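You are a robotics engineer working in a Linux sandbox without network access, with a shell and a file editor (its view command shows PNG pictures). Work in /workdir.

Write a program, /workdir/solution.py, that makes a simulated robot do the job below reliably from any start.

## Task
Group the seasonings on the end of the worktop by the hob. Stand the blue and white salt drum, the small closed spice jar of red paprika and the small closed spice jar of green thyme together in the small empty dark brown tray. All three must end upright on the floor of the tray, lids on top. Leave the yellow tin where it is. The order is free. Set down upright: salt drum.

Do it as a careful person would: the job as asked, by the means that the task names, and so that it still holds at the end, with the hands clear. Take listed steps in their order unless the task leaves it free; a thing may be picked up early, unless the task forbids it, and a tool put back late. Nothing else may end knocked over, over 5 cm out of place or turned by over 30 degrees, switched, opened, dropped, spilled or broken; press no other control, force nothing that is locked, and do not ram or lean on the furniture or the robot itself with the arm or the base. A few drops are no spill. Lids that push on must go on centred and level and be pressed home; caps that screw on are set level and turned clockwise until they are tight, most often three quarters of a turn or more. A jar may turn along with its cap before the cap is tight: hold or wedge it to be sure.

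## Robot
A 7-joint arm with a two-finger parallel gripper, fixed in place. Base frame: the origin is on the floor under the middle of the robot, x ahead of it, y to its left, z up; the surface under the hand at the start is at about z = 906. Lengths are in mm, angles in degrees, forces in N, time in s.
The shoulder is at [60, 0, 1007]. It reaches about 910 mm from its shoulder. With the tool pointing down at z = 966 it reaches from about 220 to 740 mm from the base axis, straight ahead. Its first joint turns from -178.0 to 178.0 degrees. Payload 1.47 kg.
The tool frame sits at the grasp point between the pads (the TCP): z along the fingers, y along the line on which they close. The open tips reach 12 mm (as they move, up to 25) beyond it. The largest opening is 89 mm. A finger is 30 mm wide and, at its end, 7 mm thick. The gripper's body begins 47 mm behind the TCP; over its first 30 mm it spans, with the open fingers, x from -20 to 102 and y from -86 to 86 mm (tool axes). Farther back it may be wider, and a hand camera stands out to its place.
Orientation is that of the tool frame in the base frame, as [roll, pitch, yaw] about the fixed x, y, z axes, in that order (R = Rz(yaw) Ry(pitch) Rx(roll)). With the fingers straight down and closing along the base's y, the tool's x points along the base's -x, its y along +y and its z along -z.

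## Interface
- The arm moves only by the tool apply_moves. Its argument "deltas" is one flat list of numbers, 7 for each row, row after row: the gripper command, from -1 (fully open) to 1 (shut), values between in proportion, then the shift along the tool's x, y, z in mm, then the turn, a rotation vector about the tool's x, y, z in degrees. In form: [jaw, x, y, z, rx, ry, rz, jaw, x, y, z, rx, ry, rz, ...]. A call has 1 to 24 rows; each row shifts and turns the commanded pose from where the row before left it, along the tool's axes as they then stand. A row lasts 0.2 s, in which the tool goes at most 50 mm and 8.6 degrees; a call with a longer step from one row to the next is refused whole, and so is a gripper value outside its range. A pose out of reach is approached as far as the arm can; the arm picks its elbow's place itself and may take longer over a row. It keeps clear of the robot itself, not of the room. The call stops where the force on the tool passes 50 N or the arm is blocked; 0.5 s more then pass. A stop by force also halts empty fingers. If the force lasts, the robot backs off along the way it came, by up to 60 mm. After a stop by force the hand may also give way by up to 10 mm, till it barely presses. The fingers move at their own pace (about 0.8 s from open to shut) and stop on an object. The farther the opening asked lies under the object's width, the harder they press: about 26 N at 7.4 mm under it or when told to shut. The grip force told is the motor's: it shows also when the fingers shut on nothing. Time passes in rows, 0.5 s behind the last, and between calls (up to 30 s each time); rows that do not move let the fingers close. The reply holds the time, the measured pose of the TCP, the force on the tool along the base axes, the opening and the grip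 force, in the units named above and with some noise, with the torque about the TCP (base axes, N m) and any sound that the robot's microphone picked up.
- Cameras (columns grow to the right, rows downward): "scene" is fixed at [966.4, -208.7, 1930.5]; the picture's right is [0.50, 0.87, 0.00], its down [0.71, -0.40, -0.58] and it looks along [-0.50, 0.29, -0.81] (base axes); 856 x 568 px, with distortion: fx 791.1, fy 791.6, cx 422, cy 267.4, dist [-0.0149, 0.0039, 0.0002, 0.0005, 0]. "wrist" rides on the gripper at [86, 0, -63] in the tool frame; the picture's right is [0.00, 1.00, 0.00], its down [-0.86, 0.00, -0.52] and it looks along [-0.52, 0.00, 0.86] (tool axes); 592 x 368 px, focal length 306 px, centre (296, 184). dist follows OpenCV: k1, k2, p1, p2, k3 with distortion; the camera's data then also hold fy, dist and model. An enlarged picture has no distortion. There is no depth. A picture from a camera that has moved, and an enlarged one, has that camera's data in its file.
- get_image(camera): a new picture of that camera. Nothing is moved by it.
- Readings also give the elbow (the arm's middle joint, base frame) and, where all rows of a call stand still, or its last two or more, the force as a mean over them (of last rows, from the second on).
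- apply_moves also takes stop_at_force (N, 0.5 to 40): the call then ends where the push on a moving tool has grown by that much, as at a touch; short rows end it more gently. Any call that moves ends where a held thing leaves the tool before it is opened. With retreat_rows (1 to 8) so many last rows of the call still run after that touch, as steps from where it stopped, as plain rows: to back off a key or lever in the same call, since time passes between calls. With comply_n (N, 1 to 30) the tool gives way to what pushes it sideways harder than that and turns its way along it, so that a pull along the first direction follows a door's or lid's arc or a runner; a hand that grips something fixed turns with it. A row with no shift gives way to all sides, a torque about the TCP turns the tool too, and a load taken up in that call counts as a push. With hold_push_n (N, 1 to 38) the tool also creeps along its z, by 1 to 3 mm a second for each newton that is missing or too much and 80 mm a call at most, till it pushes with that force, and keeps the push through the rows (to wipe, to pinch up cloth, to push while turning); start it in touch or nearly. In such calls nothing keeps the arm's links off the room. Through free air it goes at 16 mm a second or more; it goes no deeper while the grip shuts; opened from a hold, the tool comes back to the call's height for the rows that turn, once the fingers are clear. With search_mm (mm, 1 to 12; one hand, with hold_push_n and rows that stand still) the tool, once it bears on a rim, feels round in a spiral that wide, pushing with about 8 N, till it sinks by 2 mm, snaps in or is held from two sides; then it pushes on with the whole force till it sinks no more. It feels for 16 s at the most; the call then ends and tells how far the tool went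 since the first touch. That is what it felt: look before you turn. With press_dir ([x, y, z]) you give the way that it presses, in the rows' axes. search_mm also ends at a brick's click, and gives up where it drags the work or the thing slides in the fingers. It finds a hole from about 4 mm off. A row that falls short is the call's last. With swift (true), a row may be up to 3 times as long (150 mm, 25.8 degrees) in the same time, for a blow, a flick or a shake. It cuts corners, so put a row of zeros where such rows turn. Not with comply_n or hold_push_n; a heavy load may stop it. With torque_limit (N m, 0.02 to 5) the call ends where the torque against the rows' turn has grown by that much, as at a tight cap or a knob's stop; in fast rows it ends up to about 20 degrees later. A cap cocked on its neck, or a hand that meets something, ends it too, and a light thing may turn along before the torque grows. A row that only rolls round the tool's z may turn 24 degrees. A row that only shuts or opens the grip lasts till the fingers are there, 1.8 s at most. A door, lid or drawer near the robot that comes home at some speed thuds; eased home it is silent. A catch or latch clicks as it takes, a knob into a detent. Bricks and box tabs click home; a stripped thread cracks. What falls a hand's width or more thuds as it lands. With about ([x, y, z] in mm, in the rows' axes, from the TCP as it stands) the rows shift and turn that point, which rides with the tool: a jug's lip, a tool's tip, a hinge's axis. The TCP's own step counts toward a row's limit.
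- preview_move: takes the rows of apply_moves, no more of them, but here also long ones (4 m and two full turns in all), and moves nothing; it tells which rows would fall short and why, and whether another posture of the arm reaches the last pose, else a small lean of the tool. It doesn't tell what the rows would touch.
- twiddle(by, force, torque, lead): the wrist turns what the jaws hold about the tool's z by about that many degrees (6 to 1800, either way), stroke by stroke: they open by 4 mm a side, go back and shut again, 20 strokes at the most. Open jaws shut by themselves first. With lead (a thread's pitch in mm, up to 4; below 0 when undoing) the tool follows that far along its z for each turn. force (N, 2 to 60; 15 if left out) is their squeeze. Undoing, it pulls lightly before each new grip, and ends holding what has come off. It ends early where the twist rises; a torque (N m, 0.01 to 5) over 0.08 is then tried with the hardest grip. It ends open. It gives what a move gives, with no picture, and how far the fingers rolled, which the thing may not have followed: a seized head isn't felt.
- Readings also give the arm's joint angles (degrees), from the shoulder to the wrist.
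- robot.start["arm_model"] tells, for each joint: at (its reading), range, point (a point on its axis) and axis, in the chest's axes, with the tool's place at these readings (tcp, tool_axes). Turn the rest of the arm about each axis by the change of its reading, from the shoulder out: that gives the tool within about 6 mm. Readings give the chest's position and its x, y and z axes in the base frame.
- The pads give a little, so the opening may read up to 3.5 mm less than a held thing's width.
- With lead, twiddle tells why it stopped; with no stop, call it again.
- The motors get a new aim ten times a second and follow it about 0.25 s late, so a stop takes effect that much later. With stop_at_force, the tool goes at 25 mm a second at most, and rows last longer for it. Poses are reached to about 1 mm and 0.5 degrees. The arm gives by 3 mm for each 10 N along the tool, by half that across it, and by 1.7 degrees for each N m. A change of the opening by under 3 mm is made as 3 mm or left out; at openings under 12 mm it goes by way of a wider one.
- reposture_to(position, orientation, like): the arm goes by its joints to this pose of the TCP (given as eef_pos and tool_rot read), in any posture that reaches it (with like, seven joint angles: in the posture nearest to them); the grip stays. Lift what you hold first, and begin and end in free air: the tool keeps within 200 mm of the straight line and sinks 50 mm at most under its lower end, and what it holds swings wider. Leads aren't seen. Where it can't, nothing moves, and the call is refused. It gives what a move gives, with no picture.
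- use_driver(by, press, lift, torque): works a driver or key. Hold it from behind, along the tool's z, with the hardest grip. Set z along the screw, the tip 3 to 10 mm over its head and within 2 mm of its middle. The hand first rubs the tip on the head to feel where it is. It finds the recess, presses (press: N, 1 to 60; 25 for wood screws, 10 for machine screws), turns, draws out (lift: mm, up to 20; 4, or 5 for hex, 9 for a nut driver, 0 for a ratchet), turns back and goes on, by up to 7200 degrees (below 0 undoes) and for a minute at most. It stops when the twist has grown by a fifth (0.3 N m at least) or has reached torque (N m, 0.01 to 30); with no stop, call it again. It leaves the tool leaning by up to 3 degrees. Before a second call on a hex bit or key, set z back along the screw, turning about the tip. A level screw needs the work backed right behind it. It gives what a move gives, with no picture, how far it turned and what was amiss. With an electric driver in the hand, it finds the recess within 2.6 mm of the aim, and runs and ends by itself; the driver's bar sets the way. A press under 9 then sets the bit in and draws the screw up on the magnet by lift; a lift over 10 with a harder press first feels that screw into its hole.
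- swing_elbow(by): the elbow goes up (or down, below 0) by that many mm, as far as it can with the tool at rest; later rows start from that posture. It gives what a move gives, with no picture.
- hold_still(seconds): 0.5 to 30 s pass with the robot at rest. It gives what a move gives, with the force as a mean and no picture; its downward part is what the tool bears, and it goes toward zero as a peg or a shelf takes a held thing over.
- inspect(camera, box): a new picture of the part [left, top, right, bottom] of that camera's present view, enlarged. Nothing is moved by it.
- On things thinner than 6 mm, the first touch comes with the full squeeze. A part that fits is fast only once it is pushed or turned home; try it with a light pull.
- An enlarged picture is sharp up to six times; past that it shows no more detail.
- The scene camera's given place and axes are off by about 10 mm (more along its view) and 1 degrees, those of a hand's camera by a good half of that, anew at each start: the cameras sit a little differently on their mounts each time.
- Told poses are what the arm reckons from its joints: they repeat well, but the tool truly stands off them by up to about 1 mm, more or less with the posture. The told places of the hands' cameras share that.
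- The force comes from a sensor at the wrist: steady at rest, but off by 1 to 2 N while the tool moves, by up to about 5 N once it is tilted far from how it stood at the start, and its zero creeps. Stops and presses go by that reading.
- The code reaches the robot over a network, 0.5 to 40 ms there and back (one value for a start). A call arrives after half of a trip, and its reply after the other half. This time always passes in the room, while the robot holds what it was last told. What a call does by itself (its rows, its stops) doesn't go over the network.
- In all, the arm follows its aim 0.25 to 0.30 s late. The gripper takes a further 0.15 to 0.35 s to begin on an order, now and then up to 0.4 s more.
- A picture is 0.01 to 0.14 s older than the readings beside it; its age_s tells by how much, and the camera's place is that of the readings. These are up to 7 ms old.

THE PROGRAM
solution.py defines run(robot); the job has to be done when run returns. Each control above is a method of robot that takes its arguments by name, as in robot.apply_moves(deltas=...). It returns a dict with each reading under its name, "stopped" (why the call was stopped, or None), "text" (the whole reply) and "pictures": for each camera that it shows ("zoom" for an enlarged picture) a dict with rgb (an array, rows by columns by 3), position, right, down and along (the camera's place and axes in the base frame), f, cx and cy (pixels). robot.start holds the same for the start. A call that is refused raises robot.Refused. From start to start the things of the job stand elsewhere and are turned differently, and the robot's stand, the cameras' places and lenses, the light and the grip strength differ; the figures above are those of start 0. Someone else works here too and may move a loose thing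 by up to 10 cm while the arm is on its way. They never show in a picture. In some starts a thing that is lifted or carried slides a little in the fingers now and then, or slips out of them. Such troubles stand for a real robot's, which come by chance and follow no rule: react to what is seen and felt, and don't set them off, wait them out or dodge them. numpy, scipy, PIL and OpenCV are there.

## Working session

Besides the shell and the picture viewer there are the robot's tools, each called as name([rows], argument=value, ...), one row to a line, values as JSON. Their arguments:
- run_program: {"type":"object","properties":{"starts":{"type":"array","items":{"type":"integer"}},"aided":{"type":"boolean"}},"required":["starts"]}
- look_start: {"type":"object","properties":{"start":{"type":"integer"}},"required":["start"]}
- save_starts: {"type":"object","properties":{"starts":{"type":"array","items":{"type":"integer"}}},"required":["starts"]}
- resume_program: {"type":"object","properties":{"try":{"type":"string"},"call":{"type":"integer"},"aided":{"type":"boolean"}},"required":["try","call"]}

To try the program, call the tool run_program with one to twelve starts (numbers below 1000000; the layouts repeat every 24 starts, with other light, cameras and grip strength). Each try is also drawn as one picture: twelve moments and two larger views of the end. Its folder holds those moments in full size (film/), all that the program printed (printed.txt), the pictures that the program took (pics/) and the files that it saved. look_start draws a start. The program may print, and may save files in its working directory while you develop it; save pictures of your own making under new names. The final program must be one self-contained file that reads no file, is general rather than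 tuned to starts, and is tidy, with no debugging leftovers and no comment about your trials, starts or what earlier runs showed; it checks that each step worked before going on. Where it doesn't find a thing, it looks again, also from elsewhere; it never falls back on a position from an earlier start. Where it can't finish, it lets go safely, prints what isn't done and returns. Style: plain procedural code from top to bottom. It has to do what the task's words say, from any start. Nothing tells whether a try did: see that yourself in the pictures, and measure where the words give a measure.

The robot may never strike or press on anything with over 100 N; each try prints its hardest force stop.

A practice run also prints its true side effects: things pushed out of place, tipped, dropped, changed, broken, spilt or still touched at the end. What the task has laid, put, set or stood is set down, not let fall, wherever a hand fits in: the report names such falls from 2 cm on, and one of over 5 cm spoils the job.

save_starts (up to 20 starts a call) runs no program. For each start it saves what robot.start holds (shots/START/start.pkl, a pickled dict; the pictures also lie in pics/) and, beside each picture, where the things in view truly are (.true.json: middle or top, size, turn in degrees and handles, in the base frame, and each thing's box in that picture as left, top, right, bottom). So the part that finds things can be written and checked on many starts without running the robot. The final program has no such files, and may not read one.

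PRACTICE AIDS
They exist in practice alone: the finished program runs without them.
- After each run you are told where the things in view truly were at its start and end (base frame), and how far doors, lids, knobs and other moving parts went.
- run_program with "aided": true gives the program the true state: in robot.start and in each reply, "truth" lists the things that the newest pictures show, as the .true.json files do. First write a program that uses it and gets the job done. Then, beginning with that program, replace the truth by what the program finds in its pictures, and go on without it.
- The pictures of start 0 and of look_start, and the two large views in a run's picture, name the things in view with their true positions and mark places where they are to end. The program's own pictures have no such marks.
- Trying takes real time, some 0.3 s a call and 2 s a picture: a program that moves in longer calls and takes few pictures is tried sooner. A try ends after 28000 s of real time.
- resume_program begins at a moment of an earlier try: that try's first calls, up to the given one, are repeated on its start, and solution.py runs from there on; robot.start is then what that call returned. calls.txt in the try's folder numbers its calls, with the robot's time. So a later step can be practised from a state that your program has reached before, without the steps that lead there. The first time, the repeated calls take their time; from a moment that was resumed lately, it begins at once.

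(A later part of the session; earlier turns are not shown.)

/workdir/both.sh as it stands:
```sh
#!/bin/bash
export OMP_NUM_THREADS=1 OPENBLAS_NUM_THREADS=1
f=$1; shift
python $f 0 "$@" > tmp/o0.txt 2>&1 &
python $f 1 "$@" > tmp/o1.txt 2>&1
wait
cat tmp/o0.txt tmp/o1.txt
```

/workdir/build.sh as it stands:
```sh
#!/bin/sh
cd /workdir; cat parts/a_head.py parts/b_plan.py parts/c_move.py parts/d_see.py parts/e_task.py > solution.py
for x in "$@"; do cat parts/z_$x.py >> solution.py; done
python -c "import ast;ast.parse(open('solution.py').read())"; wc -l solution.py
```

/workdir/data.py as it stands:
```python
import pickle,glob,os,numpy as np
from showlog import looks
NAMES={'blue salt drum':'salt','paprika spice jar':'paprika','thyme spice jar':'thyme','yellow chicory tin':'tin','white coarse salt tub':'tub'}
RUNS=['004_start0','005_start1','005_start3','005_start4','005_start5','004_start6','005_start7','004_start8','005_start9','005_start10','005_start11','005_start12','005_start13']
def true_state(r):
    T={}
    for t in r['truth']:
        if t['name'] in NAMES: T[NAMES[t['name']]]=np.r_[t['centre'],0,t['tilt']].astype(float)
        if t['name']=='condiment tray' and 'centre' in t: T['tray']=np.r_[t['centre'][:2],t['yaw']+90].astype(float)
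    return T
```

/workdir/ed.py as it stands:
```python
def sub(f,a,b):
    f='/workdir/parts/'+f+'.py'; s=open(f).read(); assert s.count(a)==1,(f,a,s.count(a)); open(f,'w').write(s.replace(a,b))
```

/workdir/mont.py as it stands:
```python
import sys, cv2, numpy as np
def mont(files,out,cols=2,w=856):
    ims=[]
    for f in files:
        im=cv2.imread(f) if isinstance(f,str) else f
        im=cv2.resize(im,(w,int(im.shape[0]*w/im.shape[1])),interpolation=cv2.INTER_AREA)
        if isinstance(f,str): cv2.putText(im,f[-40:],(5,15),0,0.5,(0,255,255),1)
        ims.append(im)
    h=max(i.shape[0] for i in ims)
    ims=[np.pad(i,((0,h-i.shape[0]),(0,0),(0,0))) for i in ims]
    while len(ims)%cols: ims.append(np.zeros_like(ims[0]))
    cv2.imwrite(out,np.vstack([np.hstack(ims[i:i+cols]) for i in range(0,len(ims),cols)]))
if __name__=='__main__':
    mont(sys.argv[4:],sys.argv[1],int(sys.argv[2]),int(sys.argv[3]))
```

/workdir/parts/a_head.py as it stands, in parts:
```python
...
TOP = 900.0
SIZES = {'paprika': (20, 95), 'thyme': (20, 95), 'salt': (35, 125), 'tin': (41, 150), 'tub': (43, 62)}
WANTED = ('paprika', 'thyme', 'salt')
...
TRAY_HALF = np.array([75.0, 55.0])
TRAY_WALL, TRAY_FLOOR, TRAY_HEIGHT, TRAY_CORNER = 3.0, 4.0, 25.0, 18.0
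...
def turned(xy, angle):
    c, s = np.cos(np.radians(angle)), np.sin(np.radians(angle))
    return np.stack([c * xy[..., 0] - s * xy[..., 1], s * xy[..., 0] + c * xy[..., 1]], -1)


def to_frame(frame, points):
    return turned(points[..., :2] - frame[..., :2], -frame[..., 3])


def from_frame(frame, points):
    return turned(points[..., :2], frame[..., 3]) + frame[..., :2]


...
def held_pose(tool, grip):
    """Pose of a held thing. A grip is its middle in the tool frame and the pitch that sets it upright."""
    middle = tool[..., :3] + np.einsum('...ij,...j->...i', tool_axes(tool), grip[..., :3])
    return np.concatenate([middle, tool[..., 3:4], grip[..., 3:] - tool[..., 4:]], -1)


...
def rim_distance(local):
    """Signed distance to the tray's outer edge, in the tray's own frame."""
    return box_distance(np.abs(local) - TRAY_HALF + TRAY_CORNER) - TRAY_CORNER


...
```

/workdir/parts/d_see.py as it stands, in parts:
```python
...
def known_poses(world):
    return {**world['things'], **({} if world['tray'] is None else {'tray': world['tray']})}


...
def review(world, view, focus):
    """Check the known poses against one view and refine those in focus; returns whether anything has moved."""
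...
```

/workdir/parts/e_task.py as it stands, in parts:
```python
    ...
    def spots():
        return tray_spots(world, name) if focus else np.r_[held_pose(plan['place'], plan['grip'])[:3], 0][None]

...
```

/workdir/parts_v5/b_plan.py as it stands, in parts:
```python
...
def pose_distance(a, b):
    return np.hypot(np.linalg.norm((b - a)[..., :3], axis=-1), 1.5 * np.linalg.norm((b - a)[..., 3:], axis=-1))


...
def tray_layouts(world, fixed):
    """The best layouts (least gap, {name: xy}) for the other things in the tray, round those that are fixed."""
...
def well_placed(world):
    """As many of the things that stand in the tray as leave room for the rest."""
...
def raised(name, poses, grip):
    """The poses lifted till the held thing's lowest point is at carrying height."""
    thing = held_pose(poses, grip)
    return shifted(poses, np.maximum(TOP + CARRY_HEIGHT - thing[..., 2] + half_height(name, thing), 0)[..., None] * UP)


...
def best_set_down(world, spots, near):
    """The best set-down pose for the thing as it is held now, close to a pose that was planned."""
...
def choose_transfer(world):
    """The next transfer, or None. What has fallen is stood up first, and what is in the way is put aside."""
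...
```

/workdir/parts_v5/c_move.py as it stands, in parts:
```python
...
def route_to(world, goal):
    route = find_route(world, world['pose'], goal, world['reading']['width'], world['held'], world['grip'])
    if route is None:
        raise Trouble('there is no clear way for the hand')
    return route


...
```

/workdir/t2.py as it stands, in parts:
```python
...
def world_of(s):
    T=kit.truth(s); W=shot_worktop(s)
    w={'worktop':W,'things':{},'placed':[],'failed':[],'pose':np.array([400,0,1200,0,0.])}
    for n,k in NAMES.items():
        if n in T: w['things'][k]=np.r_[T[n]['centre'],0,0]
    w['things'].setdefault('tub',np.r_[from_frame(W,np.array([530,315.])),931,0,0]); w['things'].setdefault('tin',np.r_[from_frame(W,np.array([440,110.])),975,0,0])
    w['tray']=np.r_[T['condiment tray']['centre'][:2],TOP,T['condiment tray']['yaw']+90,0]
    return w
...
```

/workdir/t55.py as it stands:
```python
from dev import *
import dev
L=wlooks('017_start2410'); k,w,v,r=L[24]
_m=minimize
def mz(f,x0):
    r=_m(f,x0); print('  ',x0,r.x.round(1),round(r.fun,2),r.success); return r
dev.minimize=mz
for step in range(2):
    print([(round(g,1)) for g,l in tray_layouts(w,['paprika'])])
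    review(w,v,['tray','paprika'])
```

```bash
cd /workdir && python - <<'EOF'
from ed import sub
sub('b_plan','''        out = [-rim_distance(spots[name]) - TRAY_WALL - SIZES[name][0] for name in free]
        out += [np.linalg.norm(spots[a] - spots[b]) - SIZES[a][0] - SIZES[b][0]
                for a, b in itertools.combinations(WANTED, 2) if a in free or b in free]
        return np.array(out)
''','''        to_walls = [TRAY_HALF - TRAY_WALL - SIZES[name][0] + side * spots[name] for name in free for side in (-1, 1)]
        between = [np.linalg.norm(spots[a] - spots[b]) - SIZES[a][0] - SIZES[b][0]
                   for a, b in itertools.combinations(WANTED, 2) if a in free or b in free]
        return np.hstack(to_walls + between)
''')
sub('e_task','''        if review(world, view, focus if route == [] else []) or slide or route is None:
            place = best_set_down(world, spots(), place)
            route = route_to(world, raised(name, place, world['grip']))
        elif not route:
            return best_set_down(world, spots(), place)
''','''        arrived = route == []
        if review(world, view, focus if arrived else []) or slide or not route:
            place = best_set_down(world, spots(), place)
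            above = raised(name, place, world['grip'])
            if arrived and pose_distance(world['pose'], above) < 5:
                return place
            route = route_to(world, above)
''')
EOF
python t55.py; cat > t56.py <<'EOF'
from dev import *
w={'tray':np.array([0,0,TOP,0,0.]),'things':{}}
def show(fixed):
    print(fixed,{n:p[:2].tolist() for n,p in w['things'].items()})
    for g,l in tray_layouts(w,fixed): print('   ',round(g,1),{n:x.round(1).tolist() for n,x in l.items()})
show([])
for p in ([43,24],[46,27],[40,20],[30,28],[0,30],[0,0]):
    w['things']={'paprika':np.r_[p,0,0,0.]}; show(['paprika'])
for p in ([-24,0],[-30,10],[0,0],[-15,-12]):
    w['things']={'salt':np.r_[p,0,0,0.]}; show(['salt'])
w['things']={'paprika':np.r_[43,24,0,0,0.],'thyme':np.r_[43,-24,0,0,0.]}; show(['paprika','thyme'])
w['things']={'paprika':np.r_[43,24,0,0,0.],'salt':np.r_[-24,0,0,0,0.]}; show(['paprika','salt'])
EOF
python t56.py
```

```text
   [-42.  24.  26.   0.] [-46.6  26.4  -2.  -13.1] -0.06 True
   [-42. -24.  26.   0.] [-50.5 -26.5   4.7 -14.9] 1.07 True
   [ 42.  24. -26.   0.] [  2.5  29.7 -33.8 -14.2] 0.97 True
   [ 42. -24. -26.   0.] [ 36.3 -24.  -25.1   2.7] -2.29 True
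[np.float64(8.0)]
   [-42.  24.  26.   0.] [-46.5  26.2  -1.4 -13. ] -0.12 True
   [-42. -24.  26.   0.] [-50.2 -26.2   5.3 -14.8] 0.98 True
   [ 42.  24. -26.   0.] [  2.6  29.6 -33.8 -14.2] 0.96 True
   [ 42. -24. -26.   0.] [ 36.9 -23.6 -24.9   2.5] -2.4 True
[np.float64(8.4)]
[] {}
    8.0 {'paprika': [-38.7, -24.0], 'thyme': [-38.7, 24.0], 'salt': [25.2, -0.0]}
    8.0 {'paprika': [-38.7, 24.0], 'thyme': [-38.7, -24.0], 'salt': [25.2, -0.0]}
    8.0 {'paprika': [38.7, -24.0], 'thyme': [38.7, 24.0], 'salt': [-25.2, 0.0]}
    8.0 {'paprika': [38.7, 24.0], 'thyme': [38.7, -24.0], 'salt': [-25.2, 0.0]}
['paprika'] {'paprika': [43.0, 24.0]}
    8.1 {'thyme': [37.2, -23.9], 'salt': [-25.0, 2.1]}
['paprika'] {'paprika': [46.0, 27.0]}
    9.8 {'thyme': [38.1, -22.2], 'salt': [-24.7, 2.3]}
    9.7 {'thyme': [38.1, -22.3], 'salt': [-24.6, 2.3]}
['paprika'] {'paprika': [40.0, 20.0]}
    6.2 {'thyme': [32.9, -25.8], 'salt': [-26.5, 3.1]}
['paprika'] {'paprika': [30.0, 28.0]}
    10.1 {'thyme': [39.7, -21.3], 'salt': [-26.9, -4.4]}
    10.1 {'thyme': [39.6, -21.6], 'salt': [-26.9, -4.4]}
['paprika'] {'paprika': [0.0, 30.0]}
    1.4 {'thyme': [-43.9, 11.2], 'salt': [34.2, -14.9]}
    1.4 {'thyme': [-38.8, -19.3], 'salt': [34.2, -14.9]}
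    1.4 {'thyme': [43.9, 11.2], 'salt': [-34.2, -14.9]}
    1.4 {'thyme': [38.8, -19.3], 'salt': [-34.2, -14.9]}
['paprika'] {'paprika': [0.0, 0.0]}
    -9.0 {'thyme': [-42.1, 23.7], 'salt': [46.0, 0.0]}
    -9.0 {'thyme': [-42.1, -23.7], 'salt': [46.0, -0.0]}
    -9.0 {'thyme': [42.1, 23.7], 'salt': [-46.0, 0.0]}
    -9.0 {'thyme': [42.1, -23.7], 'salt': [-46.0, -0.0]}
['salt'] {'salt': [-24.0, 0.0]}
    8.0 {'paprika': [39.3, -24.0], 'thyme': [39.3, 24.0]}
    8.0 {'paprika': [39.3, 24.0], 'thyme': [39.3, -24.0]}
['salt'] {'salt': [-30.0, 10.0]}
    8.4 {'paprika': [28.2, -23.6], 'thyme': [40.4, 23.4]}
    8.4 {'paprika': [40.4, 23.4], 'thyme': [28.2, -23.6]}
['salt'] {'salt': [0.0, 0.0]}
    2.0 {'paprika': [-49.6, -28.2], 'thyme': [-49.6, 28.2]}
    2.0 {'paprika': [-49.6, 28.2], 'thyme': [-49.6, -28.2]}
    2.0 {'paprika': [49.6, -28.2], 'thyme': [49.6, 28.2]}
    2.0 {'paprika': [49.6, 28.2], 'thyme': [49.6, -28.2]}
['salt'] {'salt': [-15.0, -12.0]}
    6.6 {'paprika': [45.4, -24.3], 'thyme': [40.0, 23.9]}
    6.6 {'paprika': [40.0, 23.9], 'thyme': [45.4, -24.3]}
['paprika', 'thyme'] {'paprika': [43.0, 24.0], 'thyme': [43.0, -24.0]}
    14.0 {'salt': [-23.0, 0.0]}
    14.0 {'salt': [-23.0, 0.0]}
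    13.8 {'salt': [-23.2, 0.0]}
    13.8 {'salt': [-23.2, 0.0]}
['paprika', 'salt'] {'paprika': [43.0, 24.0], 'salt': [-24.0, 0.0]}
    8.0 {'thyme': [38.5, -24.0]}
```

```bash
cd /workdir && python - <<'EOF'
from ed import sub
sub('b_plan',"{'salt': (-26 * end, 0), 'paprika': (42 * end, 24 * side), 'thyme': (42 * end, -24 * side)}","{'salt': (-23 * end, 0), 'paprika': (45 * end, 24 * side), 'thyme': (45 * end, -24 * side)}")
sub('b_plan',"+ 2e-4 * np.sum","+ 3e-3 * np.sum")
EOF
python t56.py | awk 'NR<=2 || /^\[/ {print; getline; print}' ; cat t2.py; ./both.sh /dev/null >/dev/null; python t2.py paprika,thyme,salt 0 1 2 3 4 5 6 7 8 > tmp/o0.txt & python t2.py paprika,thyme,salt 9 10 11 12 13 14 15 16 17 > tmp/o1.txt; wait; cat tmp/o0.txt tmp/o1.txt | cut -c1-200
```

```text
[] {}
    8.0 {'paprika': [-41.1, -24.0], 'thyme': [-41.1, 24.0], 'salt': [23.7, -0.0]}
['paprika'] {'paprika': [43.0, 24.0]}
    8.0 {'thyme': [40.3, -24.0], 'salt': [-23.7, 0.4]}
['paprika'] {'paprika': [46.0, 27.0]}
    9.5 {'thyme': [39.9, -22.5], 'salt': [-23.8, 1.0]}
['paprika'] {'paprika': [40.0, 20.0]}
    5.9 {'thyme': [41.7, -25.9], 'salt': [-24.1, -0.4]}
['paprika'] {'paprika': [30.0, 28.0]}
    9.8 {'thyme': [40.7, -21.7], 'salt': [-26.6, -3.6]}
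['paprika'] {'paprika': [0.0, 30.0]}
    0.5 {'thyme': [-45.5, 22.5], 'salt': [33.5, -14.2]}
['paprika'] {'paprika': [0.0, 0.0]}
    -9.9 {'thyme': [-45.0, 24.0], 'salt': [45.1, 0.0]}
['salt'] {'salt': [-24.0, 0.0]}
    8.0 {'paprika': [41.0, -24.0], 'thyme': [41.0, 24.0]}
['salt'] {'salt': [-30.0, 10.0]}
    8.0 {'paprika': [40.4, -24.0], 'thyme': [40.6, 24.0]}
['salt'] {'salt': [0.0, 0.0]}
    1.5 {'paprika': [-49.3, -27.5], 'thyme': [-49.3, 27.5]}
['salt'] {'salt': [-15.0, -12.0]}
    6.6 {'paprika': [45.4, -24.4], 'thyme': [41.9, 23.9]}
['paprika', 'thyme'] {'paprika': [43.0, 24.0], 'thyme': [43.0, -24.0]}
    13.8 {'salt': [-23.2, 0.0]}
['paprika', 'salt'] {'paprika': [43.0, 24.0], 'salt': [-24.0, 0.0]}
    8.0 {'thyme': [40.1, -24.0]}
from dev import *
def world_of(s):
    T=kit.truth(s); W=shot_worktop(s)
    w={'worktop':W,'things':{},'placed':[],'failed':[],'pose':np.array([400,0,1200,0,0.])}
    for n,k in NAMES.items():
        if n in T: w['things'][k]=np.r_[T[n]['centre'],0,0]
    w['things'].setdefault('tub',np.r_[from_frame(W,np.array([530,315.])),931,0,0]); w['things'].setdefault('tin',np.r_[from_frame(W,np.array([440,110.])),975,0,0])
    w['tray']=np.r_[T['condiment tray']['centre'][:2],TOP,T['condiment tray']['yaw']+90,0]
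    return w
if __name__=='__main__':
  order=sys.argv[1].split(','); ims=[]
  for s in map(int,sys.argv[2:]):
    if s==14: continue
    w=world_of(s); d=kit.start(s); print(s,end=' ')
    RR=[]
    for n in order:
        if n not in w['things']: print('  no',n); continue
        t0=time.time(); p=plan_transfer(w,n,tray_spots(w,n))
        if p is None: print('  ',n,'NONE',to_frame(w['worktop'],w['things'][n]).round(),round(time.time()-t0,1)); continue
        r=find_route(w,raised(n,p['grasp'],p['grip']),raised(n,p['place'],p['grip']),jaw_opening(n,0),n,p['grip'])
        RR.append((n,[p['grasp']]+r)); w['things'][n]=held_pose(p['place'],p['grip']); w['placed'].append(n); w['pose']=p['place']
        print(' |',n[:3],round(p['cost']),'d',round(SIZES[n][1]/2-np.linalg.norm(p['grip'][:3])),'p',int(p['grip'][3]),'legs',len(r),'up',round(max(x[2] for x in r)-p['grasp'][2]),'t',round(time.time()-t0,1),end='')
    print(); ims.append(plan_map(w,RR,str(s)))
  mont(ims,'tmp/a.png',4,480)
0  | pap 9 d 30 p 0 legs 1 up 42 t 1.2 | thy 17 d 40 p 12 legs 1 up 42 t 3.0 | sal 6 d 40 p 0 legs 1 up 42 t 0.1
1  | pap 7 d 30 p 0 legs 1 up 42 t 0.4 | thy 18 d 40 p 12 legs 1 up 42 t 3.4 | sal 6 d 40 p 0 legs 1 up 42 t 0.2
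2  | pap 10 d 30 p 12 legs 1 up 42 t 1.1 | thy 18 d 40 p 12 legs 2 up 42 t 4.0 | sal 14 d 30 p 12 legs 1 up 42 t 0.4
3  | pap 7 d 30 p 0 legs 1 up 42 t 0.4 | thy 18 d 40 p 17 legs 1 up 42 t 2.6 | sal 18 d 30 p 17 legs 1 up 42 t 0.9
4  | pap 11 d 30 p 12 legs 2 up 42 t 1.9 | thy 18 d 40 p 12 legs 2 up 42 t 3.7 | sal 6 d 40 p 0 legs 1 up 42 t 0.2
5  | pap 8 d 30 p 0 legs 1 up 42 t 0.5 | thy 24 d 40 p 12 legs 1 up 42 t 3.3 | sal 6 d 40 p 0 legs 1 up 42 t 0.1
6  | pap 8 d 30 p 0 legs 1 up 42 t 0.5 | thy 17 d 40 p 12 legs 2 up 42 t 2.7 | sal 29 d 20 p 37 legs 2 up 42 t 4.5
7  | pap 9 d 30 p 0 legs 1 up 42 t 0.8 | thy 19 d 40 p 12 legs 1 up 42 t 3.0 | sal 13 d 30 p 12 legs 1 up 42 t 0.5
8  | pap 7 d 30 p 0 legs 2 up 42 t 0.7 | thy 19 d 40 p 12 legs 1 up 42 t 3.8 | sal 7 d 40 p 0 legs 1 up 42 t 0.2
9  | pap 7 d 30 p 0 legs 2 up 42 t 0.8 | thy 20 d 40 p 12 legs 1 up 42 t 3.4 | sal 13 d 30 p 12 legs 1 up 42 t 0.4
10  | pap 8 d 30 p 0 legs 1 up 42 t 0.6 | thy 17 d 40 p 12 legs 1 up 42 t 3.2 | sal 6 d 40 p 0 legs 1 up 42 t 0.2
11  | pap 8 d 30 p 0 legs 1 up 42 t 0.5 | thy 19 d 40 p 12 legs 1 up 42 t 3.9 | sal 7 d 40 p 0 legs 1 up 42 t 0.1
12  | pap 9 d 30 p 0 legs 1 up 42 t 0.9 | thy 27 d 30 p 12 legs 1 up 42 t 5.0 | sal 6 d 40 p 0 legs 1 up 42 t 0.2
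13  | pap 9 d 30 p 0 legs 2 up 42 t 1.5 | thy 19 d 40 p 12 legs 2 up 42 t 3.2 | sal 7 d 40 p 0 legs 1 up 42 t 0.2
15  | pap 7 d 30 p 0 legs 1 up 42 t 0.4 | thy 17 d 40 p 12 legs 1 up 42 t 3.4 | sal 21 d 30 p -22 legs 1 up 42 t 2.2
16  | pap 8 d 30 p 0 legs 1 up 42 t 0.5 | thy 20 d 40 p 12 legs 2 up 42 t 3.1 | sal 6 d 40 p 0 legs 1 up 42 t 0.2
17  | pap 8 d 30 p 0 legs 1 up 42 t 0.5 | thy 17 d 40 p 12 legs 1 up 42 t 3.3 | sal 8 d 40 p 0 legs 1 up 42 t 0.3
```

```bash
cd /workdir && cat > t57.py <<'EOF'
from t2 import *
import copy
part=int(sys.argv[1]); mode=sys.argv[2]; N=int(sys.argv[3])
S=[s for s in range(18) if s!=14]; Wd={s:world_of(s) for s in S}
if part==0 and mode=='list':
    for s,w in Wd.items():
        W=w['worktop']; print(s,W[3],'robot',to_frame(W,np.zeros(2)).round(),{n[:3]:to_frame(W,p).round().astype(int).tolist() for n,p in known_poses(w).items()},round((w['tray'][3]-W[3])%180))
ims=[]
for k in range(part,N,2):
    rng=np.random.default_rng(k)
    a,b=rng.choice(S,2); w=copy.deepcopy(Wd[a]); w['put aside']=[]
    if mode=='mix':
        o=Wd[b]
        def over(p):
            p=p.copy(); p[:2]=from_frame(w['worktop'],to_frame(o['worktop'],p)); p[3]+=(w['worktop'][3]-o['worktop'][3]); return p
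        w['things']={n:over(p)*[1,1,1,0,0] for n,p in o['things'].items()}; w['tray']=over(o['tray'])
    else:
        n=rng.choice(WANTED)
        for _ in range(100):
            p=Wd[a]['things'][n].copy(); p[:2]+=turned(np.array([rng.uniform(50,100),0]),rng.uniform(0,360)); u,v=to_frame(w['worktop'],p); r=SIZES[n][0]
            if min(u,v,370-v)>r+5 and rim_distance(to_frame(w['tray'],p))>r+8 and all(np.linalg.norm((q-p)[:2])>r+SIZES[m][0]+8 for m,q in w['things'].items() if m!=n): break
        w['things'][n]=p
    w0=copy.deepcopy(w); log=[]; t0=time.time()
    for step in range(8):
        w['placed']=well_placed(w)
        p=choose_transfer(w)
        if p is None: break
        n=p['name']; w['things'][n]=held_pose(p['place'],p['grip'])*[1,1,1,0,0]; w['pose']=p['place']; w['put aside']+=[n]*(p['aim']=='aside')
        log.append(f"{n[:3]}{'' if p['aim']=='tray' else '-'+p['aim']} {p['cost']:.0f} p{p['grip'][3]:.0f}")
    left=[n for n in WANTED if n not in w['placed']]
    print(k,a,b,'FAIL '+str({n:(round(float(np.linalg.norm(w['things'][n][:2]))),to_frame(w['worktop'],w['things'][n]).round().tolist()) for n in left}) if left else 'ok',log,round(time.time()-t0),flush=True)
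EOF
python t57.py 0 list 0; ./both.sh t57.py mix 60 > tmp/mix.txt; grep -c ' ok ' tmp/mix.txt; grep 'FAIL\|aside' tmp/mix.txt
```

```text
0 45.0 robot [-299.  490.] {'sal': [167, 90], 'pap': [59, 79], 'thy': [290, 187], 'tub': [531, 314], 'tin': [440, 110], 'tra': [137, 253]} 71
1 90.0 robot [-250.  390.] {'sal': [176, 63], 'pap': [59, 129], 'thy': [352, 183], 'tub': [530, 315], 'tin': [440, 110], 'tra': [141, 264]} 131
2 45.0 robot [-299.  490.] {'sal': [380, 181], 'pap': [236, 62], 'thy': [142, 315], 'tin': [340, 58], 'tub': [530, 315], 'tra': [90, 151]} 51
3 45.0 robot [-299.  490.] {'sal': [328, 61], 'pap': [111, 180], 'thy': [425, 310], 'tub': [530, 315], 'tin': [440, 110], 'tra': [269, 268]} 145
4 0.0 robot [-250.  390.] {'sal': [293, 119], 'pap': [340, 23], 'thy': [388, 310], 'tin': [438, 110], 'tub': [530, 315], 'tra': [176, 243]} 177
5 45.0 robot [-300.  440.] {'sal': [222, 140], 'pap': [80, 50], 'thy': [444, 331], 'tub': [530, 315], 'tin': [440, 110], 'tra': [87, 184]} 93
6 -90.0 robot [-150. -210.] {'sal': [588, 120], 'pap': [80, 256], 'thy': [378, 291], 'tin': [450, 110], 'tub': [530, 315], 'tra': [207, 235]} 12
7 90.0 robot [-250.  390.] {'sal': [350, 73], 'pap': [266, 89], 'thy': [426, 310], 'tin': [476, 110], 'tub': [530, 315], 'tra': [190, 237]} 55
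8 45.0 robot [-350.  440.] {'sal': [191, 68], 'pap': [46, 165], 'thy': [258, 310], 'tub': [530, 315], 'tin': [440, 110], 'tra': [79, 270]} 0
9 45.0 robot [-300.  390.] {'sal': [296, 36], 'pap': [145, 36], 'thy': [403, 310], 'tub': [530, 315], 'tin': [440, 110], 'tra': [67, 180]} 178
10 45.0 robot [-300.  440.] {'sal': [264, 82], 'pap': [148, 110], 'thy': [357, 310], 'tin': [408, 109], 'tub': [530, 315], 'tra': [135, 244]} 73
11 45.0 robot [-350.  440.] {'sal': [224, 73], 'pap': [46, 131], 'thy': [200, 174], 'tin': [340, 46], 'tub': [530, 315], 'tra': [160, 272]} 179
12 45.0 robot [-350.  440.] {'sal': [164, 94], 'pap': [80, 145], 'thy': [333, 350], 'tub': [530, 315], 'tin': [440, 110], 'tra': [70, 277]} 105
13 45.0 robot [-350.  440.] {'sal': [204, 117], 'pap': [140, 34], 'thy': [322, 195], 'tub': [530, 315], 'tin': [440, 110], 'tra': [101, 290]} 159
15 45.0 robot [-299.  490.] {'sal': [396, 197], 'pap': [87, 33], 'thy': [259, 265], 'tub': [530, 315], 'tin': [440, 110], 'tra': [81, 193]} 72
16 45.0 robot [-300.  440.] {'sal': [335, 242], 'pap': [229, 110], 'thy': [439, 310], 'tub': [530, 315], 'tin': [440, 110], 'tra': [132, 276]} 141
17 45.0 robot [-300.  440.] {'sal': [224, 83], 'pap': [62, 104], 'thy': [290, 268], 'tin': [340, 68], 'tub': [530, 315], 'tra': [70, 290]} 96
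56
18 16 6 FAIL {'salt': (944, [588.0, 120.0])} ['pap 7 p0', 'thy 18 p12'] 7
22 13 6 FAIL {'salt': (991, [588.0, 120.0])} ['pap 7 p0', 'thy 18 p12'] 7
48 2 6 FAIL {'salt': (961, [588.0, 120.0])} ['pap 7 p0', 'thy 18 p12'] 7
49 0 6 FAIL {'salt': (961, [588.0, 120.0])} ['pap 7 p0', 'thy 18 p12'] 7
```

```bash
cd /workdir && ./both.sh t57.py shift 110 > tmp/shift.txt; grep -c ' ok ' tmp/shift.txt; grep 'FAIL\|aside' tmp/shift.txt; awk '{print}' tmp/shift.txt | grep ' [4-9][0-9] p' | head -20
```

```text
109
51 6 17 FAIL {'salt': (888, [678.0, 110.0])} ['pap 8 p0', 'thy 17 p12'] 11
```

```bash
cd /workdir && ./build.sh dev && python -c "import solution" && rm -rf parts_v6 && cp -r parts parts_v6
```

```text
1477 solution.py
```

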